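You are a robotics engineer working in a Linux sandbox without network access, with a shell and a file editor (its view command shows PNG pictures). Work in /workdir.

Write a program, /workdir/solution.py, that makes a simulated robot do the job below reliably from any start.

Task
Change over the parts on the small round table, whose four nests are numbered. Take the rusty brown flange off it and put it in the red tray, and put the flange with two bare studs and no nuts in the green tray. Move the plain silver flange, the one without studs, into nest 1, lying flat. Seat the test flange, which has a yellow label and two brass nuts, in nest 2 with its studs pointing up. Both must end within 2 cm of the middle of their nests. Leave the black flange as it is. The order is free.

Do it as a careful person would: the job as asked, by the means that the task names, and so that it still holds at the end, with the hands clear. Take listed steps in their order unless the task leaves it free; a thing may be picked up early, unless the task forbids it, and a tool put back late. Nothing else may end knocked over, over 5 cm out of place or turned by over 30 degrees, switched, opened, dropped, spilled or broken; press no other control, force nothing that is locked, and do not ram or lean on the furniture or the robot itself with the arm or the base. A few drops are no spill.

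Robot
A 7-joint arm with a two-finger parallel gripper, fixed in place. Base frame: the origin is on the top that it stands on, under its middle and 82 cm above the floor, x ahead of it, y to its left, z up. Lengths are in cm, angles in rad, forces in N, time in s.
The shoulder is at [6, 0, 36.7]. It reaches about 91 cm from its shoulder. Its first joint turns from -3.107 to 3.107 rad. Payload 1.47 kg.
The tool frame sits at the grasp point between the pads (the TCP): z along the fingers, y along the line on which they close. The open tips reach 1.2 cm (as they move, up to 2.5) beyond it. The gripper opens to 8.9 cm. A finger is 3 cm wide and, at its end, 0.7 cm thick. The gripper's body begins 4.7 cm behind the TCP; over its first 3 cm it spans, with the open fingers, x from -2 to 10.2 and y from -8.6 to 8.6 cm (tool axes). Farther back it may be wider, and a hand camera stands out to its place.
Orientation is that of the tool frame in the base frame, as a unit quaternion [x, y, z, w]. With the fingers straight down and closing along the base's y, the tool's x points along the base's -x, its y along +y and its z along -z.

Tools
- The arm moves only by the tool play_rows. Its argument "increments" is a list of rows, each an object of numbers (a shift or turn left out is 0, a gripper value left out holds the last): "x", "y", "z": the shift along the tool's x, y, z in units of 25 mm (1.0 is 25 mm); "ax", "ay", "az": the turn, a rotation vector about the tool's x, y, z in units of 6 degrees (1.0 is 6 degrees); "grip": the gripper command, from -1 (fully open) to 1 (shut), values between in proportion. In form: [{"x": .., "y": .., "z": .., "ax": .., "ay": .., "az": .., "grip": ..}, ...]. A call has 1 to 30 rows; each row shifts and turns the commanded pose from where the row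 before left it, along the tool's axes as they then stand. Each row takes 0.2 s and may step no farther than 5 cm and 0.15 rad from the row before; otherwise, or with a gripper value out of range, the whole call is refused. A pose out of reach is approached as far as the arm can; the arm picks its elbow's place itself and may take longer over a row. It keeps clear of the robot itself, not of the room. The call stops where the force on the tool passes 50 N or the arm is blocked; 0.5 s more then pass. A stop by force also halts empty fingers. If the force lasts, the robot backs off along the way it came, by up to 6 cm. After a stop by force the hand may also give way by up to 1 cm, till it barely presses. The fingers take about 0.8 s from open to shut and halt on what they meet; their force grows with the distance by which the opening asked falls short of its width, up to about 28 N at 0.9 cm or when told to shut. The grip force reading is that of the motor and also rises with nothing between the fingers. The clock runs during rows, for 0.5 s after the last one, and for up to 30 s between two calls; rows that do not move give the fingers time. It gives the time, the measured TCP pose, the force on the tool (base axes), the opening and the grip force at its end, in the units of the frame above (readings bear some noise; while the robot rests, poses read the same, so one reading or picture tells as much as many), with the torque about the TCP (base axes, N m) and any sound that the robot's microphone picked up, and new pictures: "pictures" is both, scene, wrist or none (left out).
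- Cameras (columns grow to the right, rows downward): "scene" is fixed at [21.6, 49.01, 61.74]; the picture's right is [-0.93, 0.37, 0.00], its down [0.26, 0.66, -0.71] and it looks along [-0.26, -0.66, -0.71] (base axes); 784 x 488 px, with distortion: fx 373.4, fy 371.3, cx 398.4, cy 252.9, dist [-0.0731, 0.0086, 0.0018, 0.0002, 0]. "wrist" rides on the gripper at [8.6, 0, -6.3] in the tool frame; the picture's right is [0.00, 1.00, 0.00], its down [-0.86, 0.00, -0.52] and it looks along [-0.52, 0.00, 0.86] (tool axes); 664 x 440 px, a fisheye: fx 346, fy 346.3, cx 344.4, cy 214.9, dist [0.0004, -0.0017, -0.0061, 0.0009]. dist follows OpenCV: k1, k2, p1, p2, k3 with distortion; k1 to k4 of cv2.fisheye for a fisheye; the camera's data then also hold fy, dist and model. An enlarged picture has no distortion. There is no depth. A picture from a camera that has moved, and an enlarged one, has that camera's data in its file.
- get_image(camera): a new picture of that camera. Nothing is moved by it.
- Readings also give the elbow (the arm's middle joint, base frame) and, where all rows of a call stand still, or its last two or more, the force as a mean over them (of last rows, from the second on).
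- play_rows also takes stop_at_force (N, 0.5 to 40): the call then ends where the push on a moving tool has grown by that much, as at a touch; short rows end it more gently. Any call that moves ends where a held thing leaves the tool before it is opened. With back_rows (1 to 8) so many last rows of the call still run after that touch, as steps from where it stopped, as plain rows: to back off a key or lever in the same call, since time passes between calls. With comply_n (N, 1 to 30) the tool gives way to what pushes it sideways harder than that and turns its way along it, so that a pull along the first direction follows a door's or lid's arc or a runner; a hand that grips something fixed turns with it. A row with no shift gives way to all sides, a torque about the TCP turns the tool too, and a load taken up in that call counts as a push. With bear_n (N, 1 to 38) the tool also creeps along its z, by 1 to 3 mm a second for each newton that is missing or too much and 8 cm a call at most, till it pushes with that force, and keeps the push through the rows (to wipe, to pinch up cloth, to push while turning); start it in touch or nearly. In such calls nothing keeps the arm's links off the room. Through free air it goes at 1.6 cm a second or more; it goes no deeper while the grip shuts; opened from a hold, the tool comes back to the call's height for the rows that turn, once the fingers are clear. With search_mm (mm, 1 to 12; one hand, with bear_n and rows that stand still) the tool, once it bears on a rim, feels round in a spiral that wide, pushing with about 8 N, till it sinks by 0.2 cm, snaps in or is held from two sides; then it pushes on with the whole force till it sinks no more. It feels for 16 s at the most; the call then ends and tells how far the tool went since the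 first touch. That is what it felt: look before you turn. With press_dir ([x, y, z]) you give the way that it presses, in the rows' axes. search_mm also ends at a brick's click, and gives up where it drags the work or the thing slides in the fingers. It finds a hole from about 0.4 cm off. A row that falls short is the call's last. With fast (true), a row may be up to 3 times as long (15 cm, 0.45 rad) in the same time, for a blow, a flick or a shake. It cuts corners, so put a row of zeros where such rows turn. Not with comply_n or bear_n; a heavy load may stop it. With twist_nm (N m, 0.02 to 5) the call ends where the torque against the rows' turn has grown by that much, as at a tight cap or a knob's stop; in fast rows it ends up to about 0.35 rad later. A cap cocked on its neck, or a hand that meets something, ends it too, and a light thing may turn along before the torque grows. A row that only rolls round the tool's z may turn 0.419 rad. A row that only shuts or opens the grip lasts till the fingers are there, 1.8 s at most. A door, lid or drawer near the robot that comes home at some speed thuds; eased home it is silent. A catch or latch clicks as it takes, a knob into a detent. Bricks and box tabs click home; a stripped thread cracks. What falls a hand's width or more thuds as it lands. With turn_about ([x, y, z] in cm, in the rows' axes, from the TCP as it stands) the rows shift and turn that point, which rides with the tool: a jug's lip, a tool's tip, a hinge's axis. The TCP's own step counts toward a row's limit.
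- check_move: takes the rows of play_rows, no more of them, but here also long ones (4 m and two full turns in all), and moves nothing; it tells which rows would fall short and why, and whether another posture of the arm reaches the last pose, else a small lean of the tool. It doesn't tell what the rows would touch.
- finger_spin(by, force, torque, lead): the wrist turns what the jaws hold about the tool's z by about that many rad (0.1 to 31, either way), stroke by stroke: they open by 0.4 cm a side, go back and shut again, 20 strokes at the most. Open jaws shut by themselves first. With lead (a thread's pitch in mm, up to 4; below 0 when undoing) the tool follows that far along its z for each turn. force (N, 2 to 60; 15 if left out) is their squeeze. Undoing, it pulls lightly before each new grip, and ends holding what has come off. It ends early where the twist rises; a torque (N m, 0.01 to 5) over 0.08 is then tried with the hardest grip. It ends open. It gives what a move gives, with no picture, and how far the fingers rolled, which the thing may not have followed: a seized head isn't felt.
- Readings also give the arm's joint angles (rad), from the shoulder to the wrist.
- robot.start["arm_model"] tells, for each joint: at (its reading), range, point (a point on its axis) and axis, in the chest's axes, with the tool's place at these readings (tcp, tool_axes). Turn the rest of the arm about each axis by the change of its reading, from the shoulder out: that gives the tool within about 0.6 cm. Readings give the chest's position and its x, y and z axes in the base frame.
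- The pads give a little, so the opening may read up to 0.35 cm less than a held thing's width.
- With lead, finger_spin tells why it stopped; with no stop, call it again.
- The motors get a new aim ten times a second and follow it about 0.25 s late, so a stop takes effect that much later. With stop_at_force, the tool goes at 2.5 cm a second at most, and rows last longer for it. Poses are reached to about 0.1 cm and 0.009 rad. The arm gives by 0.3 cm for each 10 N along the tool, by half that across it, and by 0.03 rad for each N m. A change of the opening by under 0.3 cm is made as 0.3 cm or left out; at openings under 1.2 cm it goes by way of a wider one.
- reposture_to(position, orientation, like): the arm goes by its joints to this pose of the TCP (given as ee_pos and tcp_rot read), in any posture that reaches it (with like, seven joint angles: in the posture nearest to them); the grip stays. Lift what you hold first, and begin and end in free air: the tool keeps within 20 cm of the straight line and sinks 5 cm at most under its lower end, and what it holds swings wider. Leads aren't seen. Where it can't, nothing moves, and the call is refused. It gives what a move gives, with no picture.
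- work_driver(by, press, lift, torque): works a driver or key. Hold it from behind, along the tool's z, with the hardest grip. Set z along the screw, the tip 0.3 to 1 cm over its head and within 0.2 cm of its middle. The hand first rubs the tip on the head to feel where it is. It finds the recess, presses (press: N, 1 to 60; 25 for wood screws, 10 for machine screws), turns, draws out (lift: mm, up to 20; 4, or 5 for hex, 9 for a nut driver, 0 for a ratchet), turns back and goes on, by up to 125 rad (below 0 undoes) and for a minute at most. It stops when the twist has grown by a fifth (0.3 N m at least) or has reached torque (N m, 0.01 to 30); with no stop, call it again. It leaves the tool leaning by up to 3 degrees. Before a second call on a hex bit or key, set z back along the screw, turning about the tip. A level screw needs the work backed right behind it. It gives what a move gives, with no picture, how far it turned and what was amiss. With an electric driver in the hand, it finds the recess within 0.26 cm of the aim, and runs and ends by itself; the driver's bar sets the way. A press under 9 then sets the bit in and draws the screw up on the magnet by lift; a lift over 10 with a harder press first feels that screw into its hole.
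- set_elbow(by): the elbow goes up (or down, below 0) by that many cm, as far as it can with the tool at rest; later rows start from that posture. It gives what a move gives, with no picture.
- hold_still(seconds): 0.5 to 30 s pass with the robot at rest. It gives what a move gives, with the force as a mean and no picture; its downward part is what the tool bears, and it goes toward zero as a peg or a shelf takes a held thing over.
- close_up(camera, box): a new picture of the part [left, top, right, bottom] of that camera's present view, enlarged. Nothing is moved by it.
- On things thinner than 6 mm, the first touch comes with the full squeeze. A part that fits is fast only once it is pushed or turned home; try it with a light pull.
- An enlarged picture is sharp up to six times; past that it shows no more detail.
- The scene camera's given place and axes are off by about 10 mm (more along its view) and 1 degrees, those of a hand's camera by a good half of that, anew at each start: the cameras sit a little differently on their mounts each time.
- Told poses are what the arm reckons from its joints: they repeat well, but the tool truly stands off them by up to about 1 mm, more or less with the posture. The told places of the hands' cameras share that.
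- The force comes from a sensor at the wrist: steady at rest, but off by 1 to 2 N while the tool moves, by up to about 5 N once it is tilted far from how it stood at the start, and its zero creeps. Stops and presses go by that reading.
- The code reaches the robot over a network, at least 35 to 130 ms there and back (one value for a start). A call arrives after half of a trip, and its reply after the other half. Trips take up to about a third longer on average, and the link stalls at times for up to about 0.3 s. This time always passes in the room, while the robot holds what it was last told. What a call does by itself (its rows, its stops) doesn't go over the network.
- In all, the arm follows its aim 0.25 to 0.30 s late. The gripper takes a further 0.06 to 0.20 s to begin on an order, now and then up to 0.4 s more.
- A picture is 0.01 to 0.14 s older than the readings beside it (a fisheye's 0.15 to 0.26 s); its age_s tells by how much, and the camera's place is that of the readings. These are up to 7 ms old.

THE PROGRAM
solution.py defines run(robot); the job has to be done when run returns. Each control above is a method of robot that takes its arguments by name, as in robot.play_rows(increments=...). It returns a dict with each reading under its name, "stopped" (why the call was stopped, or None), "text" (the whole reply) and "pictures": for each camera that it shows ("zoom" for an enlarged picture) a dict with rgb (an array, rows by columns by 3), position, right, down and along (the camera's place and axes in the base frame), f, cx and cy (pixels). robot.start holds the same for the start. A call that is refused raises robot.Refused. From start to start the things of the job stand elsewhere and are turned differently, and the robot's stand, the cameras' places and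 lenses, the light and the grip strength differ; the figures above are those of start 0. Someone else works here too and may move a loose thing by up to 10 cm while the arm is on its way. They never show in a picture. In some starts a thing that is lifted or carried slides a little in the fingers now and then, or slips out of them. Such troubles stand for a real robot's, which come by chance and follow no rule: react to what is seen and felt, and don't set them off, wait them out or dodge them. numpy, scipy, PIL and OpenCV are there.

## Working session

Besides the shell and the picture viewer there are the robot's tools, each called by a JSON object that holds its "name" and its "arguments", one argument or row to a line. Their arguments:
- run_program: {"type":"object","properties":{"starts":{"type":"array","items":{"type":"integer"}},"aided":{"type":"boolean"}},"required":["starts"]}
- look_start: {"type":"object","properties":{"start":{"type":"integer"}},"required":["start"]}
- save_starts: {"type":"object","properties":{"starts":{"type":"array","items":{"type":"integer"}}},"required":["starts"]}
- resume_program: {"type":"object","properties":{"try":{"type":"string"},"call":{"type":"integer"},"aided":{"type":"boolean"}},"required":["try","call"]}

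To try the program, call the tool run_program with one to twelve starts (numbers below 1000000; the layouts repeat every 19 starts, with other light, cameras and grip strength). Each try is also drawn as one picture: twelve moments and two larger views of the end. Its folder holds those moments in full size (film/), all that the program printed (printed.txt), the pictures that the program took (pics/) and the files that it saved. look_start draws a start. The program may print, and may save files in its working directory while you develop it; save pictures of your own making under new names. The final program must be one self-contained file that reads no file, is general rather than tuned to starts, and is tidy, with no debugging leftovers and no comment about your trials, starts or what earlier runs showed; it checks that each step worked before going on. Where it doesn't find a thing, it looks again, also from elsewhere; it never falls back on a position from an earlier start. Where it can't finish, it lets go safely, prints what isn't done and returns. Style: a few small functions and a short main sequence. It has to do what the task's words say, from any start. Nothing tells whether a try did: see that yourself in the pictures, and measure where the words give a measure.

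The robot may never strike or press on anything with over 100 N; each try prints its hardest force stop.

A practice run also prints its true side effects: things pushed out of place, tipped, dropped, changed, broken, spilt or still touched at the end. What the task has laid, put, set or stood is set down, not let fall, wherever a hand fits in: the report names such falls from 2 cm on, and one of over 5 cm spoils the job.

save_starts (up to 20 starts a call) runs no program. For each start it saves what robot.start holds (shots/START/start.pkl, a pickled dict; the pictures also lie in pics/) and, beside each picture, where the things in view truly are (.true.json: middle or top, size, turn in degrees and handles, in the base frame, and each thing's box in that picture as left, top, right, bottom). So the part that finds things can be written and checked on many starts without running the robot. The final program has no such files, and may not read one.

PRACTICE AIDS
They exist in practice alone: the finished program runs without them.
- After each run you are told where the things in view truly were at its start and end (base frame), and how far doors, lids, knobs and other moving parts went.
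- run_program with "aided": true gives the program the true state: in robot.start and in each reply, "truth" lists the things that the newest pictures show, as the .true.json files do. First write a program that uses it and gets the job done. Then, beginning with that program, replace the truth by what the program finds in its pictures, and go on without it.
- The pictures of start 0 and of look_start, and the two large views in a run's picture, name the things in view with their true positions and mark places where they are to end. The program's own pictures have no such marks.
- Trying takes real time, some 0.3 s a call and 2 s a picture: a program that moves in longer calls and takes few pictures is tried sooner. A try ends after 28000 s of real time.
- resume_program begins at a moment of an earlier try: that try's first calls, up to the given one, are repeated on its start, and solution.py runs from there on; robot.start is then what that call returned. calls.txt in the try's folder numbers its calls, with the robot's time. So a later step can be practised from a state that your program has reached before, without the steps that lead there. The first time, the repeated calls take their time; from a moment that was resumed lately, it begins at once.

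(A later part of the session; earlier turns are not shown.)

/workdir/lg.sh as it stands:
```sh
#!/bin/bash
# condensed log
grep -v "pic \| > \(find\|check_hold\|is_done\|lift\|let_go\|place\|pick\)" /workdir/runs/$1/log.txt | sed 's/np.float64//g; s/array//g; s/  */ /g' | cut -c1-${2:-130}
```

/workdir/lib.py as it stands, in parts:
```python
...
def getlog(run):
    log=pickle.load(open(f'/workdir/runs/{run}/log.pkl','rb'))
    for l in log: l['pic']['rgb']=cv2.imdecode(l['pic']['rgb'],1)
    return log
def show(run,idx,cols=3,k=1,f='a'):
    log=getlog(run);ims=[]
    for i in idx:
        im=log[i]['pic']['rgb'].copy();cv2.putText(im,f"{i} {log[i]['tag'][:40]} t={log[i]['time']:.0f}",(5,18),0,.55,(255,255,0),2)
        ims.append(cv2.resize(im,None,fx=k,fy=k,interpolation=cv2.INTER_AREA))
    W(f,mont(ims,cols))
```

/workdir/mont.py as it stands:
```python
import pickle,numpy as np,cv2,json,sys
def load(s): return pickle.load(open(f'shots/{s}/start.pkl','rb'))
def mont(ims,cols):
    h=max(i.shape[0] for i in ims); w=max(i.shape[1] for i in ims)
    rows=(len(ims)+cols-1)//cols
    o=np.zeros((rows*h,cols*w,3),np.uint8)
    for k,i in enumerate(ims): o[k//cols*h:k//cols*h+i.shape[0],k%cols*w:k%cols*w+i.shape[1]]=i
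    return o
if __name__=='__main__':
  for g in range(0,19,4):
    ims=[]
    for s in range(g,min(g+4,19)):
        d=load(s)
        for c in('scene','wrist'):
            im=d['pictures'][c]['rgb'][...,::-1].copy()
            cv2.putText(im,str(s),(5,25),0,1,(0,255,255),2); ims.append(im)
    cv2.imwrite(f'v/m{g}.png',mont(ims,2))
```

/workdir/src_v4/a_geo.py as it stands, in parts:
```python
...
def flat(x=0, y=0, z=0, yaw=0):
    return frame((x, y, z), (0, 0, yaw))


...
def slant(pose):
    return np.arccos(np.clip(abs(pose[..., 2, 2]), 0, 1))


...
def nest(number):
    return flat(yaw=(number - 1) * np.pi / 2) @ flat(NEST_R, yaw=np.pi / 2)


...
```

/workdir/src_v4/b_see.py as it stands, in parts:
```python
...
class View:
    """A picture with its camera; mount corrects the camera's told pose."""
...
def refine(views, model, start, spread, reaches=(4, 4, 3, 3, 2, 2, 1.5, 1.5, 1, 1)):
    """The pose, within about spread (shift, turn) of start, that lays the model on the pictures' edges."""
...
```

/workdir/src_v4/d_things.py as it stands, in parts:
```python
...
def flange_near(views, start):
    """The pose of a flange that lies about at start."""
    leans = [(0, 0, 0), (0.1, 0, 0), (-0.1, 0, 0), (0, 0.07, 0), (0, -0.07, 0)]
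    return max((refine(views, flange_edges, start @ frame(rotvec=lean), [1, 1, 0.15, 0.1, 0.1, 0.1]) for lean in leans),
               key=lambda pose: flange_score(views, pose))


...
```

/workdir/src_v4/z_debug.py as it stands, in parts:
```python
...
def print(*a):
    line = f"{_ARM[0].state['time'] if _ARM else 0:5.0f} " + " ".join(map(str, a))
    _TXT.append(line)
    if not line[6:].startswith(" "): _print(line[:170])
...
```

{"name": "resume_program", "arguments": {
  "try": "020_start213",
  "call": 179
}}

```text
start 213: the program crashed; ended at 458 s after 31 calls; force stops 0; side effects: none; picture: runs/023_start213/film.png
truly, at the start (base frame, cm): rusty flange middle [32.2, 1.5, 7.1], turned 158.0 degrees; zinc-plated flange middle [38.3, 12.3, 7.1], turned 180.0 degrees; round table nest one top [28.7, -2.5, 6.8], turned -90.0 degrees; bare studded flange middle [44.5, -12.1, 8.7], turned 90.0 degrees; green tray top [27.4, 37.8, 0.3], turned -83.0 degrees; studded test flange middle [7.6, 36.4, 1.7], turned -90.0 degrees; round table nest two top [41.5, -15.3, 6.8], turned 0.0 degrees; blackened flange middle [54.3, -2.5, 7.1], turned 90.0 degrees; small round table middle [41.5, -2.5, 6.2], turned to -0.0 degrees (shut 0.0, open 360.0); round table power switch middle [23.1, -24.8, 5.2], turned to 0.0 degrees (shut 0.0, open 90.0); round table index button middle [23.1, -30.9, 4.5], slid to -0.0 (shut 0.0, open 0.4); scale pan middle [54.2, -40.0, 4.9], slid to -0.0 (shut 0.0, open 0.8); counting scale middle [50.7, -40.0, 1.8], turned -90.0 degrees; scale power button middle [43.6, -42.2, 4.1], slid to -0.0 (shut 0.0, open 0.4)
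truly, at the end (base frame, cm): rusty flange middle [-1.3, -38.7, 0.7], turned -149.0 degrees; zinc-plated flange middle [28.9, -2.5, 7.1], turned 94.0 degrees; round table nest one top [28.7, -2.5, 6.8], turned -90.0 degrees; bare studded flange middle [27.6, 38.0, 2.1], turned -120.0 degrees; green tray top [27.4, 37.8, 0.3], turned -83.0 degrees; studded test flange middle [7.6, 36.4, 1.7], turned -90.0 degrees; round table nest two top [41.5, -15.3, 6.8], turned 0.0 degrees; blackened flange middle [54.3, -2.5, 7.1], turned 90.0 degrees; small round table middle [41.5, -2.5, 6.2], turned to 0.0 degrees (shut 0.0, open 360.0); grey tray middle [50.0, 34.0, 2.0], turned -90.0 degrees; green tray middle [27.4, 37.8, 2.0], turned -83.0 degrees; round table power switch middle [23.1, -24.8, 5.2], turned to 0.0 degrees (shut 0.0, open 90.0)
truly, parts that move: small round table turns from 0 (shut) to 360 (open) degrees: -0 at the start, -0 to -0 on the way, 0 at the end; round table power switch turns from 0 (shut) to 90 (open) degrees: 0 at the start, 0 to 0 on the way, 0 at the end; round table index button slides from 0 (shut) to 4 (open) mm: -0 at the start, -0 to -0 on the way, -0 at the end; scale pan slides from 0 (shut) to 8 (open) mm: -0 at the start, -0 to -0 on the way, -0 at the end; scale power button slides from 0 (shut) to 4 (open) mm: -0 at the start, -0 to -0 on the way, -0 at the end; scale tare button slides from 0 (shut) to 4 (open) mm: -0 at the start, -0 to -0 on the way, -0 at the end
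('block', 0.05) [30.83, -0.62, 9.71] [0.4, -0.2, -1.2] 2.35 stopped in row 18: the force on the tool changed by as much as was asked; t
('block', 0.25) [30.85, -0.76, 9.89] [0.1, -0.4, -1.4] 2.35 stopped in row 4: the force on the tool changed by as much as was asked; th
('block', 0.5) [30.81, -0.62, 9.66] [-0.2, -0.1, 0.8] 2.35 stopped in row 3: the force on the tool changed by as much as was asked; th
('table near', 0.12) [35.11, -8.96, 9.31] [0.6, -0.4, 1.2] 3.59 stopped in row 3: the force on the tool changed by as much as was asked; th
('table near', 0.25) [35.19, -8.97, 9.31] [0.2, -0.5, 1.0] 3.59 stopped in row 7: the force on the tool changed by as much as was asked; th
('table near', 0.5) [35.15, -8.94, 9.31] [0.6, -0.9, 1.6] 3.59 stopped in row 4: the force on the tool changed by as much as was asked; th
('table near', 2) [35.1, -8.93, 9.31] [0.6, -0.5, 2.3] 3.59 stopped in row 1: the force on the tool changed by as much as was asked; th
('table far', 0.12) [48.1, 6.12, 9.31] [0.2, -0.6, 1.1] 3.59 stopped in row 3: the force on the tool changed by as much as was asked; th
('table far', 0.25) [48.12, 6.1, 9.31] [0.0, -0.9, 0.7] 3.59 stopped in row 7: the force on the tool changed by as much as was asked; th
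('table far', 0.5) [48.12, 6.14, 9.32] [0.5, -0.4, 1.0] 3.59 stopped in row 4: the force on the tool changed by as much as was asked; th
('table far', 2) [48.12, 6.11, 9.32] [0.1, -0.5, 1.3] 3.59 stopped in row 1: the force on the tool changed by as much as was asked; th
Traceback (most recent call last):
  File "solution.py", line 15, in run
    s = to(s, [*p, 13])
  File "solution.py", line 8, in to
    def to(s, p): return go(s, np.array(p) - s["ee_pos"], 4)
                         ~~^^^^^^^^^^^^^^^^^^^^^^^^^^^^^^^^^
  File "solution.py", line 7, in go
    return robot.play_rows(increments=[dict(zip("xyz", map(float, v)))] * n + [{}] * 3, **o)
           ~~~~~~~~~~~~~~~^^^^^^^^^^^^^^^^^^^^^^^^^^^^^^^^^^^^^^^^^^^^^^^^^^^^^^^^^^^^^^^^^^
Refused: row 1 steps farther than a row can; nothing moved
```

```bash
cd /workdir; ./lg.sh 020_start214 150 | head -60; echo; ./lg.sh 020_start216 150 | grep -n "find\|is_done\|Trouble" | tail -22; python - <<'E'
from lib import *
log=getlog('020_start216')
idx=[i for i,l in enumerate(log) if 'is_done' in l['tag'] and 'transfer' not in l['tag']]
print(idx)
show('020_start216',idx[:9],3)
E
```

```text
 19 find_table ([41.63, 17.32, 6.8, 179.24, 0.0], ([ 0.05, 0.21, -0.85]), {'red tray': [-4.65, -26.13, -0.0, 47.4, 0.0], 'green tray': [26.22, 48.2, -
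 39 find [6.65, -32.83, 0.0, 170.06, 0.0]
 53 find [30.82, 14.23, 7.01, 56.35, 2.65]
 53 grasp cost ((7.1), (0.8), ([30.8, 14.3, 8.7, 0.4, -0. , 1.5]))
 67 check_hold ([-0.09, 0.19, 1.89, -26.79, 1.8], 7.14, [0.4, -0.4, -1.7])
 69 check_hold ([-0.14, 0.19, 1.89, -27.14, 2.4], 7.14, [0.1, 0.2, -1.7])
 71 check_hold ([-0.14, 0.2, 1.93, -27.08, 2.49], 7.14, [0.3, -0.2, -1.4])
 75 felt short 0.86 [41.51, 17.58, 9.08] [0.0, -0.3, -1.5]
 89 find [41.73, 17.37, 7.27, 58.49, 1.86]
 98 find [6.65, -32.87, 0.0, 169.98, 0.0]
 98 is_done False
 99 find [6.65, -32.88, 0.0, 170.02, 0.0]
 113 find [41.7, 17.35, 7.22, 58.46, 1.63]
 113 grasp cost ((7.1), (0.3), ([41.7, 17.4, 8.7, 32.5, -0. , 1.6]))
 126 check_hold ([-0.21, 0.2, 1.58, 0.82, 0.93], 7.07, [0.2, -0.1, -1.8])
 132 check_hold ([0.01, 0.03, 1.61, 0.64, 1.39], 7.07, [0.3, -0.3, -1.6])
 137 check_hold ([-0.1, 0.05, 1.63, 0.79, 1.23], 7.07, [0.3, 0.1, -1.3])
 141 felt short 0.96 [10.74, -33.66, 2.38] [0.5, 0.1, -1.4]
 155 find [10.79, -33.73, 0.56, 119.73, 1.53]
 159 find [6.66, -32.86, 0.0, 169.99, 0.0]
 159 is_done True
 171 find [25.81, 47.9, 0.0, 83.39, 0.0]
 184 find [37.43, 1.56, 7.02, 0.29, 1.41]
 184 grasp cost ((7.1), (0.2), ([37.4, 1.6, 8.6, -2.6, -0. , 0.1]))
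 198 check_hold ([-0.19, 0.18, 1.8, 0.4, 0.21], 7.11, [0.4, -0.4, -2.5])
 201 check_hold ([-0.25, 0.16, 1.79, 1.21, 0.87], 7.11, [0.3, -0.1, -2.3])
 202 check_hold ([-0.22, 0.17, 1.75, 1.04, 0.62], 7.11, [0.2, -0.3, -2.0])
 206 felt short 1.0 [41.55, 17.48, 8.99] [0.1, -0.3, -1.9]
 220 find [41.68, 17.32, 7.27, 30.19, 1.3]
 225 find [25.83, 47.88, 0.0, 83.4, 0.0]
 225 is_done False
 227 find [25.82, 47.86, 0.0, 83.37, 0.0]
 238 find [41.68, 17.32, 7.27, 30.37, 0.91]
 238 grasp cost ((7.1), (0.1), ([41.7, 17.3, 8.6, 4.5, -0. , 0.2]))
 250 felt short 0.14 [41.62, 17.39, 9.33] [0.1, -0.6, -2.4]
 252 check_hold ([-0.24, 0.2, 1.5, 1.33, 0.87], 7.07, [0.0, -0.3, -2.2])
 256 check_hold ([-0.3, 0.21, 1.53, 0.54, 1.13], 7.07, [0.0, -0.6, -2.0])
 259 check_hold ([-0.31, 0.22, 1.53, 0.43, 0.9], 7.07, [0.0, -0.3, -1.8])
 263 felt short 0.91 [25.56, 46.18, 2.26] [0.0, -0.4, -2.0]
 276 find [25.74, 46.12, 0.55, 59.52, 0.47]
 280 find [25.84, 48.0, 0.0, 83.32, 0.0]
 280 is_done True
 293 find [38.37, 32.27, 6.9, -0.25, 0.5]
 293 grasp cost ((7.1), (0.8), ([ 38.8, 32.5, 8.6, -19. , 0. , -0. ]))
 307 felt short 0.13 [38.8, 32.5, 9.31] [-0.1, -0.7, -1.7]
 309 check_hold ([-0.74, 0.18, 1.77, 27.09, 0.66], 7.14, [0.2, -0.3, -1.8])
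 313 check_hold ([-0.91, 0.14, 1.76, 26.87, 0.9], 7.14, [0.3, -0.4, -1.5])
 316 check_hold ([-0.92, 0.16, 1.79, 26.84, 0.94], 7.14, [0.1, -0.7, -1.7])
 320 felt short 0.78 [28.53, 18.12, 9.11] [0.5, -0.2, -1.9]
 335 find [28.93, 17.37, 6.95, 88.57, 1.51]
 335 seat [-0.06 0.05 0.15 0.74 1.51]
 335 is_done True
 351 find [8.35, 41.75, 0.17, 89.64, 0.91]
 351 grasp cost ((7.1), (0.4), ([ 8.4, 41.7, 1.8, -6.1, 0. , -0.1]))
 365 felt short 0.13 [8.34, 41.81, 2.56] [-0.2, -0.5, -2.8]
 366 check_hold ([-0.35, 0.19, 1.8, -9.29, 1.06], 7.26, [0.4, -0.6, -2.7])
 372 check_hold ([-0.24, 0.22, 1.78, -9.88, 1.64], 7.26, [0.2, -0.3, -2.7])
 374 check_hold ([-0.21, 0.2, 1.84, -9.95, 1.32], 7.26, [0.2, -0.7, -2.9])
 379 felt short 0.36 [41.76, 4.77, 8.74] [0.0, -0.3, -2.7]
 391 find [41.82, 4.54, 7.03, 177.62, 0.7]

32: 247 is_done False
33: 249 find [3.36, 55.69, 0.0, 93.35, 0.0]
34: 262 find [41.6, 17.48, 7.13, 1.14, 0.49]
41: 305 find [3.43, 53.92, 0.4, 90.51, 0.62]
42: 309 find [3.36, 55.72, 0.0, 93.38, 0.0]
43: 309 is_done True
44: 325 find [41.47, 30.16, 6.76, -0.4, 0.33]
50: 368 find [28.77, 17.52, 6.78, 89.33, 0.25]
52: 368 is_done True
53: 395 find [5.29, 25.4, -0.0, 90.1, 0.57]
61: 438 find [41.65, 4.66, 6.91, -1.55, 0.62]
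63: 438 is_done True
64: 453 find [-1.52, -31.2, 0.38, 30.69, 0.81]
65: 457 find [2.47, -32.04, 0.0, 167.96, 0.0]
66: 457 is_done True
67: 476 find [3.44, 53.91, 0.39, 90.45, 0.59]
68: 481 find [3.37, 55.7, 0.0, 93.34, 0.0]
69: 481 is_done True
70: 493 find [28.76, 17.53, 6.79, 89.55, 0.11]
72: 493 is_done True
73: 506 find [41.62, 4.67, 6.88, -1.36, 0.22]
75: 506 is_done True
[63, 64, 65, 66, 67, 68, 69, 70, 71, 72]
```

View /workdir/v/a.png

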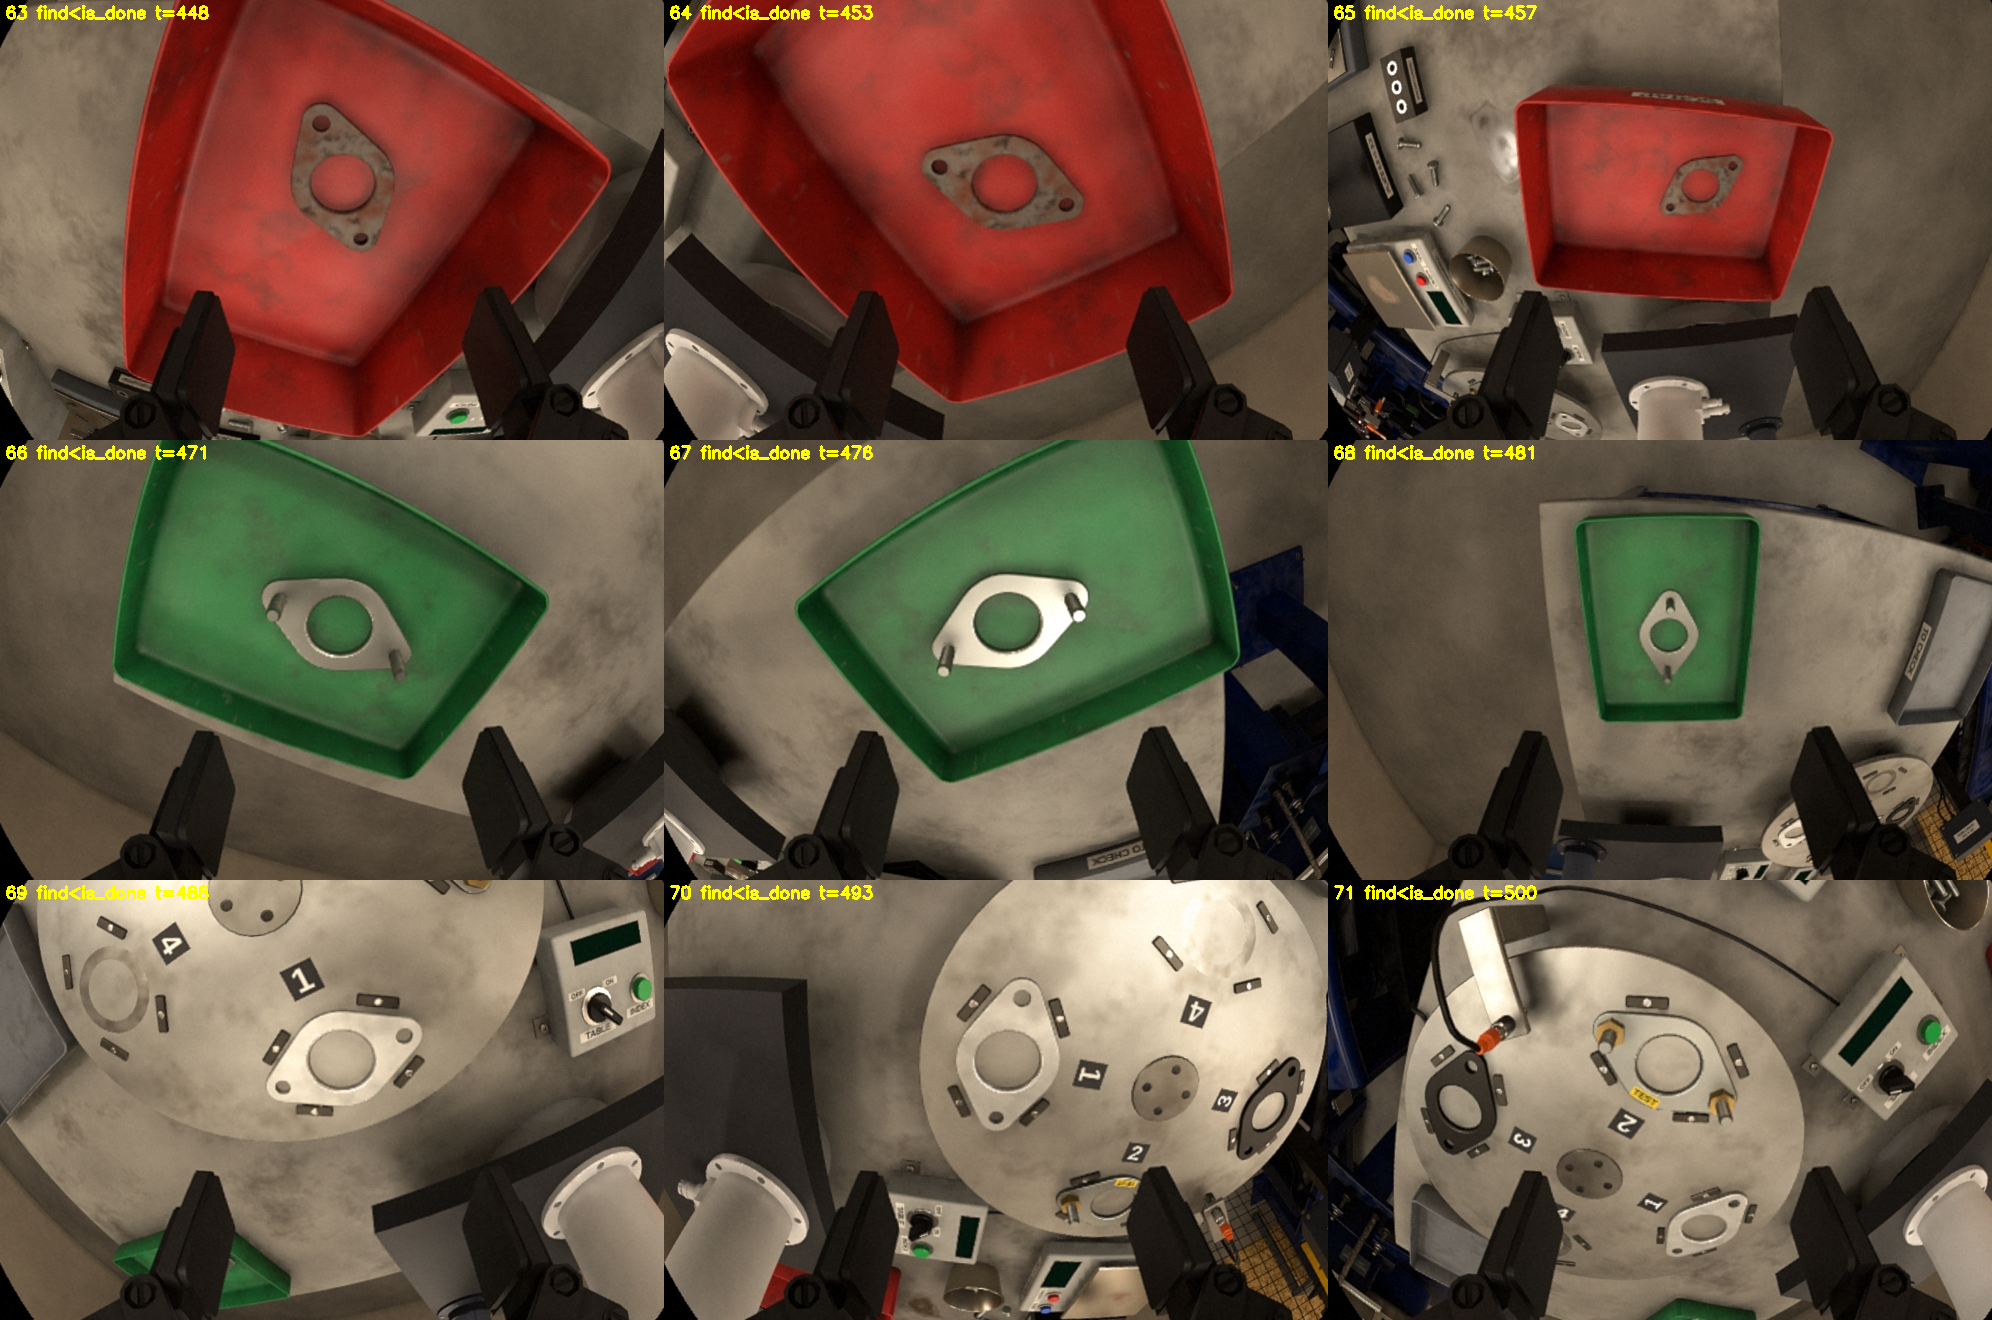

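```bash
cd /workdir; cat src/b_see.py src/c_table.py src/d_things.py src/e_scene.py
```

```text
# ---------------------------------------------------------------- laying models on pictures

def edge_tensor(rgb):
    """Per pixel, the products xx, xy and yy of the colour gradient; 1 is about the faintest edge that counts."""
    roots = np.sqrt(rgb.astype("f4") + 10)
    smooth = cv2.GaussianBlur(roots, None, 0.7) + 2.5 * cv2.GaussianBlur(roots - roots.mean(-1, keepdims=True), None, 1.3)
    x, y = cv2.Sobel(smooth, -1, 1, 0), cv2.Sobel(smooth, -1, 0, 1)
    return np.dstack([(x * x).sum(-1), (x * y).sum(-1), (y * y).sum(-1)]) / 3


class View:
    """A picture with its camera; mount corrects the camera's told pose."""

    def __init__(self, picture, mount=np.eye(4), table=None):
        told = np.eye(4)
        told[:3] = np.transpose([picture[key] for key in ("right", "down", "along", "position")])
        self.picture, self.mount, self.table, self.pose = picture, mount, table, told @ mount
        self.rgb, self.tensor = picture["rgb"], edge_tensor(picture["rgb"])

    def hidden(self, points):
        """Which of the points the round table's top hides."""
        if self.table is None:
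            return np.zeros(points.shape[:-1], bool)
        eye = self.pose[:3, 3]
        crossing = eye + (points - eye) * (eye[2] - TABLE_Z) / (eye[2] - points[..., 2:])
        return (points[..., 2] < TABLE_Z - 1.5) & (norm(crossing - self.table[:3, 3], axis=-1) < TABLE_R + 0.3)

    def project(self, points):
        lens = self.picture
        x, y, z = np.moveaxis((points - self.pose[:3, 3]) @ self.pose[:3, :3], -1, 0)
        r = np.hypot(x, y) + 1e-9
        angle, k = np.arctan2(r, z), lens.get("dist", np.zeros(4))
        if lens.get("model") == "fisheye":
            bent = angle * np.polyval([*k[3::-1], 1], np.minimum(angle, 1.2) ** 2)
        else:
            bent = np.tan(np.minimum(angle, 1.1))
            bent = bent * np.polyval([k[1], k[0], 1], bent ** 2)
        return np.stack([lens["cx"] + lens["f"] * bent * x / r, lens["cy"] + lens.get("fy", lens["f"]) * bent * y / r], -1)

    def sample(self, points):
        return cv2.remap(self.rgb, self.project(points).astype("f4"), None, cv2.INTER_LINEAR)

    def eye(self, pose):
        return (inv(pose) @ self.pose)[:3, 3]

    def edges_near(self, segments, reach):
        """For each segment: its pixel, its normal, the way along that to the edge beside it, and how sure that is."""
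        pixels, ahead = np.moveaxis(self.project(segments), 1, 0)
        normals = unit(ahead - pixels)[:, ::-1] * [1, -1]
        steps = np.linspace(-3, 3, 25) * reach
        probes = pixels[:, None] + steps[:, None] * normals[:, None]
        xx, xy, yy = np.moveaxis(cv2.remap(self.tensor, probes.astype("f4"), None, cv2.INTER_CUBIC), -1, 0)
        across = xx * normals[:, :1] ** 2 + 2 * xy * normals[:, :1] * normals[:, 1:] + yy * normals[:, 1:] ** 2
        peaks = (across >= np.roll(across, 1, 1)) & (across >= np.roll(across, -1, 1))
        peaks[self.hidden(segments[:, 0])] = False
        weights = peaks * np.clip(across / (abs(xx + yy) + 1), 0, 1) ** 3 * np.exp(-0.5 * (steps / reach) ** 2)
        return pixels, normals, weights @ steps / (weights.sum(1) + 1e-9), weights.max(1)

    def support(self, model, pose, reach=1.2):
        """The share of the model's edges that the picture shows at this pose; a third may be hidden."""
        segments = apply(pose, model(self.eye(pose)))
        return self.edges_near(segments, reach)[3].mean() / max(1 - self.hidden(segments[:, 0]).mean(), 0.67)


def refine(views, model, start, spread, reaches=(4, 4, 3, 3, 2, 2, 1.5, 1.5, 1, 1)):
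    """The pose, within about spread (shift, turn) of start, that lays the model on the pictures' edges."""
    def posed(x):
        return start @ frame(x[:3], x[3:])

    x, tiny = np.zeros(6), 1e-4
    for reach in reaches:
        pose, nudged = posed(x), np.array([posed(x + nudge) for nudge in tiny * np.eye(6)])
        rows, wanted = [np.diag(2 * reach / np.array(spread))], [-2 * reach * x / spread]
        for view in views:
            segments = model(view.eye(pose))
            pixels, normals, offsets, weights = view.edges_near(apply(pose, segments), reach)
            slopes = ((view.project(apply(nudged, segments[:, 0])) - pixels) * normals).sum(-1) / tiny
            rows.append((slopes * np.sqrt(weights)).T)
            wanted.append(offsets * np.sqrt(weights))
        x = x + np.linalg.lstsq(np.vstack(rows), np.concatenate(wanted), rcond=None)[0]
    return posed(x)


def edge_directions(view, points):
    """For a grid of points, how surely an edge runs there and which way, as the cosine and sine of twice its angle."""
    pixels = cv2.resize(view.project(points).astype("f4"), None, fx=3, fy=3)
    xx, xy, yy = np.moveaxis(edge_tensor(cv2.remap(view.rgb, pixels, None, cv2.INTER_LINEAR)), -1, 0)
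    inside = ((pixels > 3) & (pixels < np.array(view.rgb.shape[1::-1]) - 4)).all(-1)
    directions = np.dstack([yy - xx, -2 * xy]) * (inside / (xx + yy + 1))[..., None]
    directions = cv2.resize(cv2.GaussianBlur(directions, None, 1.2), points.shape[1::-1], interpolation=cv2.INTER_AREA)
    return directions * ~view.hidden(points)[..., None]


def matches(view, segments, centre, size, turns, count=1, cell=0.3):
    """The poses within a square round centre, each one of the turns, at which an outline fits the picture best."""
    eye, shapes = view.pose[:3, 3] - centre, apply(turns[:, None], segments)
    shapes = (eye + (shapes - eye) * eye[2] / (eye[2] - shapes[..., 2:]))[..., :2]
    span = int(abs(shapes).max() / cell) + 2
    points = grid(*[2 * cell * (round(size / 2 / cell) + span)] * 2, cell) + centre
    directions, best, choice = edge_directions(view, points), -np.inf, 0
    for i, shape in enumerate(shapes):
        column, row = (np.round(shape[:, 0] / cell).astype(int) + span).T
        angle = 2 * np.arctan2(*(shape[:, 1] - shape[:, 0]).T[::-1])
        template = np.zeros((2 * span + 1, 2 * span + 1, 2), "f4")
        np.add.at(template, (row, column), np.c_[np.cos(angle), np.sin(angle)])
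        score = cv2.matchTemplate(directions, template, cv2.TM_CCORR)
        best, choice = np.maximum(score, best), np.where(score > best, i, choice)
    peaks = np.argwhere(best == cv2.dilate(best, np.ones((13, 13))))
    peaks = peaks[np.argsort(-best[tuple(peaks.T)])[:count]]
    return [frame(points[row + span, column + span]) @ turns[choice[row, column]] for row, column in peaks]


# ---------------------------------------------------------------- finding the things

def table_in(view, near, size):
    """The table's pose, up to quarter turns, and the share of its edges that show."""
    fits = []
    for error in (0, -1.3, 1.3, -2.6, 2.6):
        middle = matches(view, RINGS, [*near[:2], TABLE_Z + error], size, yaws(1, 1))[0]
        pose = matches(view, table_edges(view.eye(middle)), middle[:3, 3], 3, yaws(90, 2))[0]
        pose = refine([view], table_edges, pose, [1, 1, 1, 0.03, 0.03, 0.05], (6, 5, 4, 4, 3, 3, 2, 2, 1.5, 1.5, 1, 1))
        fits.append((pose, view.support(table_edges, pose)))
        if fits[-1][1] > 0.55:
            break
    return max(fits, key=lambda fit: fit[1])


def calibrate(views, poses):
    """The error of the hand camera's mount and the table pose with which the table's poses in all views agree."""
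    first, marks = flat(*poses[0][:2, 3], TABLE_Z, heading(poses[0])), BLOCKS[::8, 0]

    def unpack(x):
        return frame(x[:3], x[3:6]), first @ flat(x[6], x[7], 0, x[8])

    def misfit(x):
        (mount, table), errors = unpack(x), [x[:6] * [1, 1, 1, 50, 50, 50]]
        for view, pose in zip(views, poses):
            quarter = flat(yaw=np.round((heading(table) - heading(pose)) / (np.pi / 2)) * np.pi / 2)
            shown = view.pose @ inv(view.pose @ mount) @ table
            errors.append((view.project(apply(shown, marks)) - view.project(apply(pose @ quarter, marks))).ravel())
        return np.concatenate(errors)

    return unpack(least_squares(misfit, np.zeros(9), x_scale="jac").x)


def legibility(views, table):
    """How well the tags read 1, 2, 3, 4 with the table at this pose."""
    total = 0
    for number, view in itertools.product((1, 2, 3, 4), views):
        glyph = cv2.putText(np.zeros((35, 31), "u1"), str(number), (1, 31), cv2.FONT_HERSHEY_SIMPLEX, 1.4, 255, 5)
        patch = view.sample(apply(table @ tag(number), grid(TAG_SIZE, TAG_SIZE, 0.05)[::-1]))[..., 1]
        total += max(cv2.matchTemplate(patch, cv2.GaussianBlur(glyph, None, 1.5), cv2.TM_CCOEFF_NORMED).max(), 0) ** 3
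    return total


def tray_in(view, name, white, near, size):
    """The pose of a tray, found by its colour, and how fully it shows."""
    length, width, height = TRAYS[name]
    r, g, b = np.moveaxis((cv2.GaussianBlur(view.rgb, None, 1) + 6.0) / white, -1, 0)
    mask = r > 1.6 * np.maximum(g, b) if name == "red tray" else g > 1.25 * np.maximum(r, b)
    view = View({**view.picture, "rgb": cv2.GaussianBlur(255 * np.dstack(3 * [mask]).astype("u1"), None, 1.5)}, view.mount)
    bench, walls = grid(size, size, 1) + [*near[:2], height / 2], rectangle(length - 0.3, width - 0.3, 0.5)
    middle = bench.reshape(-1, 3)[cv2.blur(view.sample(bench)[..., 0], (21, 21), borderType=cv2.BORDER_CONSTANT).argmax()]

    def edges(eye):
        return silhouette(walls, height, eye)

    def score(pose):
        return view.support(edges, pose, 2.5) * view.sample(apply(pose, grid(length, width, 1))).mean() / 255

    rims = matches(view, walls, [*middle[:2], height], 20, yaws(180, 4), 5)
    fits = [refine([view], edges, raised(rim, -height), [2, 2, 1e-3, 1e-4, 1e-4, 0.1], (8, 6, 4, 3, 2)) for rim in rims]
    best = max(fits, key=score)
    return best, score(best)


def flange_score(views, pose):
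    """The share of a flange's edges that show at this pose, in the two best views."""
    return np.mean(sorted(view.support(flange_edges, pose, 1.5) for view in views)[-2:])


def flange_near(views, start):
    """The pose of a flange that lies about at start."""
    leans = [(0, 0, 0), (0.1, 0, 0), (-0.1, 0, 0), (0, 0.07, 0), (0, -0.07, 0)]
    return max((refine(views, flange_edges, start @ frame(rotvec=lean), [1, 1, 0.15, 0.1, 0.1, 0.1]) for lean in leans),
               key=lambda pose: flange_score(views, pose))


def slanted_flanges(view, centre, size):
    """Poses at which the picture may show a flange that lies any way up, about at the height of centre."""
    eye = view.pose[:3, 3]
    towards = frame(rotvec=Rotation.align_vectors([eye - centre], [UP])[0].as_rotvec())
    turns = np.vstack([towards @ side @ frame(rotvec=(0, lean, 0)) @ inv(side) @ yaws(180, 8)
                       for lean, step in ((0, 180), (0.5, 30), (0.75, 20), (0.95, 15), (1.12, 12))
                       for side in yaws(180, step)])
    for top in matches(view, FLANGE, centre, size, turns, 3, 0.4):
        sight = unit(eye - top[:3, 3])
        turn = Rotation.align_vectors([sight], [eye - centre])[0] * Rotation.from_matrix(top[:3, :3])
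        mirrored = Rotation.from_rotvec(np.pi * sight) * turn * Rotation.from_rotvec(np.pi * UP)
        for rotation in (turn, mirrored):
            start = frame(top[:3, 3], rotation.as_rotvec()) @ flat(z=-THICK)
            pose = refine([view], flange_edges, start, [2, 2, 2, 0.2, 0.2, 0.2], (6, 5, 4, 3, 3, 2, 2))
            if flange_score([view], pose) > 0.35:
                yield pose


def looks_of(view, flange, white):
    """How yellow, how rusty and how dark a flange looks, and how much more like one with studs than one with holes."""
    def tints(points):
        return np.log((view.sample(apply(flange, points[None, :, 0] + THICK * UP))[0] + 8.0) / (white + 8)).T

    r, g, b = tints(np.vstack([circle(2.9, step=0.1), *[circle(0.9, stud, 0.1) for stud in STUDS]]))
    yellow = np.mean((g - b > 0.25) & (g - b > abs(r - g)) & (r - g > -0.15))
    darkness = np.median(tints(circle(1.3))[1]) - np.median(g)
    studs = view.support(stud_edges, flange, 2) - 0.5 * view.support(hole_edges, flange)
    return yellow, np.percentile(r - g, 75), darkness, studs


def name_of(views, flange, white):
    """Tells the flanges apart by their looks; None if in doubt."""
    views = sorted(views, key=lambda view: flange_score([view], flange))[-2:]
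    yellow, rust, darkness, studs = np.mean([looks_of(view, flange, white) for view in views], 0)
    if yellow > 0.07:
        return "test flange"
    if rust > 0.125:
        return "rusty flange"
    if studs > 0.25:
        return "bare-studded flange"
    if darkness > 0.5:
        return "black flange"
    return "plain flange" if studs < -0.1 and darkness < 0.2 else None


def likelihood(views, name, flange):
    """How likely a flange lies this way up: studs show where they face the camera, and do not go into the bench."""
    if name not in STUDDED:
        return flange[2, 2]
    shown = [view.support(stud_edges, flange, 2) - 0.22 for view in views if view.eye(flange)[2] > 0]
    return max(shown, default=0) - (apply(flange, SHANKS)[:, 2].min() < -1)


def held_flange(view, tool, hold):
    """The pose of the flange between the fingers, where it may have slid or swung round the line of the grip."""
    pads, best = tool @ frame((0, 0, hold[2, 3])), (None, 0)
    for swing, turn in itertools.product((0, 0.2, -0.2, 0.45, -0.45, 0.8, -0.8, 1.3, -1.3), (0, 0.2, -0.2)):
        start = pads @ frame(rotvec=(0, swing, 0)) @ inv(pads) @ tool @ hold @ flat(yaw=turn)
        pose = refine([view], flange_edges, start, [0.7, 0.3, 0.3, 0.05, 0.15, 0.15], (12, 8, 6, 4, 3, 2, 1.5, 1.5))
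        best = max(best, (pose, view.support(flange_edges, pose, 2)), key=lambda fit: fit[1])
        if best[1] > 0.55:
            break
    return best


class Scene:
    """What is known so far: the table's pose and colour, the poses of trays and flanges by name, and the mishaps."""

    def __init__(self):
        self.table, self.white, self.things = None, None, {}
        self.handled, self.fallen, self.failed_grasps = set(), set(), []

    def floor_at(self, point):
        """The height of the surface under this point."""
        boxes = [(flat(), BASE_PLATE), *[(self.table, box) for box in EQUIPMENT], (self.table, (*GREY_TRAY[:4], TRAY_FLOOR)),
                 *[(self.things[name], (0, 0, *TRAYS[name][:2], TRAY_FLOOR)) for name in TRAYS if name in self.things]]
        floors = [box[4] for base, box in boxes if (2 * abs(apply(inv(base), [point])[0, :2] - box[:2]) < box[2:4]).all()]
        floors += [0, TABLE_Z * (norm(point[:2] - self.table[:2, 3]) < TABLE_R)]
        return max(floor for floor in floors if floor < max(point[2], 0) + 0.6)

    def obstacles(self, above=-1, without=None):
        """Points on all that the hand must keep clear of."""
        parts = [slab(*BASE_PLATE), wall(rectangle(*BASE_PLATE[2:4], 1.5), [*BASE_PLATE[:2], 7.5])[:80],
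                 circle(3, POLE, 1)[:, 0], circle(7, SHOULDER, 1.5)[:, 0]]
        if self.table is not None:
            parts.append(apply(self.table, FIXTURES))
        for name, pose in self.things.items():
            if name in TRAYS:
                length, width, height = TRAYS[name]
                parts.append(apply(pose, wall(rectangle(length - 0.5, width - 0.5, 1), height * UP)))
            elif name != without:
                parts.append(apply(pose, body(name)[::2]))
        points = np.vstack(parts)
        return points[points[:, 2] > above]

    def note_flanges(self, views, near, size):
        """Notes the flanges that lie about level within a square round near, and gives their names."""
        starts = [raised(top, -THICK) for view in views for floor in (0, TABLE_Z)
                  for top in matches(view, FLANGE, [*near[:2], floor + 0.2 + THICK], size, yaws(180, 5), 6)
                  if view.support(flange_edges, raised(top, -THICK), 3) > 0.4]
        found = {}
        for pose in sorted((flange_near(views, start) for start in starts), key=lambda pose: -flange_score(views, pose)):
            if flange_score(views, pose) > 0.48 and slant(pose) < 0.2 and all(apart(pose, new) > 2 for new in found.values()):
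                found.setdefault(name_of(views, pose, self.white), pose)
        found.pop(None, None)
        for name in found.keys() & STUDDED:
            found[name] = refine(views, studded_edges, found[name], [1, 1, 0.15, 0.1, 0.1, 0.1])
        self.things = {name: pose for name, pose in self.things.items()
                       if name in TRAYS or all(apart(pose, new) > 0.6 for new in found.values())} | found
        return list(found)

    def note_fallen(self, name, views, near, size):
        """Notes a flange that may lie any way up and on anything, as the one that is none of the others."""
        others = [(pose, flange_score(views, flange_near(views, pose))) for other, pose in self.things.items()
                  if other not in (name, *TRAYS)]
        poses = [refine(views, flange_edges, start, [2, 2, 2, 0.2, 0.2, 0.2], (12, 8, 6, 4, 3, 2, 1.5, 1.5))
                 for view in views for z in (2, 5, 8, 11) for start in slanted_flanges(view, [*near[:2], z], size)]
        poses = [pose for pose in poses if flange_score(views, pose) > 0.4 and apply(pose, PLATE)[:, 2].min() > -0.7
                 and all(apart(pose, other) > 3.5 or flange_score(views, pose) > score + 0.1 for other, score in others)]
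        if not poses:
            return False
        pose = max(poses, key=lambda pose: flange_score(views, pose))
        print("   fallen", round(flange_score(views, pose), 2), np.round([*pose[:3, 3], np.degrees(slant(pose))], 1))  # DEV
        self.things[name] = max(pose, pose @ flat(z=THICK) @ DOWN, key=lambda way_up: likelihood(views, name, way_up))
        return True

    def note(self, name, views, near, size):
        """Notes where the named thing shows in these views, and tells how well it does, from 0 to 1."""
        if name in TRAYS:
            pose, score = tray_in(views[0], name, self.white, near, size)
            if score > 0.08:
                self.things[name] = pose
            return score * (score > 0.08)
        if name in self.note_flanges(views, near, size):
            return 1
        return int(name in self.handled and self.note_fallen(name, views, near, size))
```

```bash
cd /workdir; cat > t30.py <<'E'
from lib import *
import re,ast,sys
out=[]
for run in sorted(glob.glob('runs/019_*')+glob.glob('runs/020_*')+glob.glob('runs/017_*')):
    run=run[5:]; log=getlog(run); lines=open(f'runs/{run}/log.txt').read().split('\n')
    t=[l for l in lines if ' find_table (' in l][0]; p=ast.literal_eval(re.search(r'\((\[.*?\])',t)[1]); table=flat(*p[:3],np.radians(p[3]))
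    pics=[];res=[]
    for i,l in enumerate(lines):
        m=re.search(r"> find \['(.*?)'\]",l)
        if m: name=m[1]
        m=re.search(r"pic (\d+) ",l)
        if m: pics.append(int(m[1]))
        m=re.search(r"\s find (\[.*\])",l)
        if m: f=ast.literal_eval(m[1])
        m=re.search(r"seat \[(.*)\]",l)
        if m and np.hypot(*[float(x) for x in m[1].split()][:2])<1:
            views=[View(log[k]['pic'],log[k]['mount'],table) for k in pics[-2:]]
            fl=flange_near(views,flat(*f[:3],np.radians(f[3])))
            if name in STUDDED: fl=refine(views,studded_edges,fl,[1,1,.15,.1,.1,.1])
            r=[]
            for sp in ([0.1,0.1,1e-3,1e-4,1e-4,0.01],[0.1,0.1,0.1,1e-4,1e-4,0.01],[0.3,0.3,0.3,0.01,0.01,0.01]):
                tb=refine(views,table_edges,table,sp); s=inv(tb@nest(NESTS[JOBS[name]]))@fl
                r+=[norm(s[:2,3]),s[2,3],np.degrees(slant(s))]
            res.append(r)
    res=np.array(res); out.append(res); print(run,res[:,1::3].T.round(2).tolist(),flush=True)
out=np.vstack(out); print(out.mean(0),out.std(0),out.max(0),out.min(0),sep='\n')
E
timeout 560 python t30.py
```

```text
017_start114 [[-0.09, -0.02, -0.1, 0.0], [-0.12, -0.03, -0.13, -0.02], [-0.09, -0.04, -0.09, -0.02]]
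017_start115 [[-0.05, 0.09, -0.07, 0.07], [-0.08, 0.04, -0.09, 0.02], [-0.07, 0.01, -0.09, 0.0]]
017_start116 [[-0.06, 0.04, -0.06, 0.04], [-0.1, 0.02, -0.1, 0.03], [-0.09, 0.0, -0.08, 0.01]]
017_start117 [[0.02, 0.09, 0.06, 0.07], [-0.06, 0.07, -0.03, 0.07], [-0.02, 0.06, -0.0, 0.06]]
017_start118 [[-0.07, 0.01, -0.04, 0.03], [-0.11, -0.02, -0.1, -0.0], [-0.06, -0.02, -0.05, -0.01]]
017_start129 [[-0.01, 0.09, 0.02, 0.07], [-0.08, 0.06, -0.05, 0.08], [-0.03, 0.04, -0.0, 0.05]]
017_start130 [[0.02, 0.1, 0.14, 0.05, 0.04, 0.06], [0.0, 0.08, 0.08, 0.03, 0.01, 0.04], [0.0, 0.09, 0.1, 0.06, -0.0, 0.06]]
019_start200 [[-0.03, 0.07, -0.01, 0.02], [-0.07, 0.04, -0.08, 0.01], [-0.05, 0.02, -0.07, -0.0]]
019_start201 [[0.01, 0.13, 0.03, 0.08], [-0.05, 0.08, -0.06, 0.05], [-0.03, 0.06, -0.03, 0.04]]
019_start202 [[-0.03, 0.03, -0.01, 0.04], [-0.09, 0.03, -0.05, 0.04], [-0.09, 0.01, -0.06, 0.01]]
019_start203 [[-0.01, 0.01, 0.03, -0.01], [-0.04, -0.04, -0.03, -0.05], [-0.04, -0.03, -0.03, -0.05]]
019_start204 [[0.07, 0.11, 0.05, 0.1], [-0.02, 0.1, -0.03, 0.08], [-0.0, 0.06, -0.01, 0.06]]
019_start205 [[0.03, 0.08, 0.0, 0.1], [-0.06, 0.06, -0.07, 0.06], [-0.01, 0.04, -0.03, 0.03]]
019_start206 [[-0.01, 0.08, -0.0, 0.04], [-0.03, 0.02, -0.04, 0.01], [-0.01, 0.05, -0.01, 0.04]]
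019_start207 [[-0.08, 0.04, -0.08, 0.06], [-0.11, 0.04, -0.1, 0.04], [-0.08, 0.04, -0.07, 0.04]]
020_start208 [[-0.04, 0.04, -0.06, 0.04], [-0.09, 0.0, -0.08, 0.0], [-0.05, 0.01, -0.05, 0.01]]
020_start209 [[-0.08, 0.01, -0.06, 0.02], [-0.1, 0.0, -0.09, 0.01], [-0.09, -0.01, -0.08, -0.01]]
020_start210 [[-0.03, 0.12, 0.01, 0.09], [-0.06, 0.05, -0.04, 0.05], [-0.05, 0.03, -0.03, 0.03]]
020_start211 [[-0.06, 0.13, -0.04, 0.04], [-0.09, 0.09, -0.09, 0.04], [-0.06, 0.05, -0.05, 0.01]]
020_start212 [[0.08, 0.17, 0.08, 0.17], [-0.03, 0.14, -0.03, 0.13], [0.01, 0.11, 0.0, 0.09]]
020_start213 [[-0.08, 0.02, -0.04, 0.01], [-0.12, -0.01, -0.11, -0.03], [-0.08, -0.01, -0.06, -0.02]]
020_start214 [[0.14, 0.22, 0.14, 0.2], [0.05, 0.21, 0.04, 0.19], [0.11, 0.11, 0.09, 0.11]]
020_start215 [[-0.11, -0.06, -0.11, 0.01], [-0.16, -0.02, -0.15, -0.01], [-0.1, -0.0, -0.09, 0.01]]
020_start216 [[-0.04, 0.11, -0.03, 0.08], [-0.06, 0.09, -0.08, 0.06], [-0.03, 0.08, -0.05, 0.06]]
020_start217 [[-0.1, -0.05, -0.09, 0.02], [-0.12, -0.03, -0.11, 0.01], [-0.07, 0.01, -0.06, 0.04]]
020_start218 [[-0.03, 0.05, -0.01, 0.05], [-0.07, -0.01, -0.07, -0.0], [-0.04, -0.02, -0.04, -0.01]]
[ 0.14  0.02  0.61  0.14 -0.01  0.61  0.14 -0.01  0.57]
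[0.05 0.07 0.36 0.05 0.07 0.36 0.05 0.05 0.36]
[0.3  0.22 1.9  0.3  0.21 1.9  0.31 0.11 1.84]
[ 0.05 -0.11  0.05  0.05 -0.16  0.05  0.06 -0.1   0.06]
```

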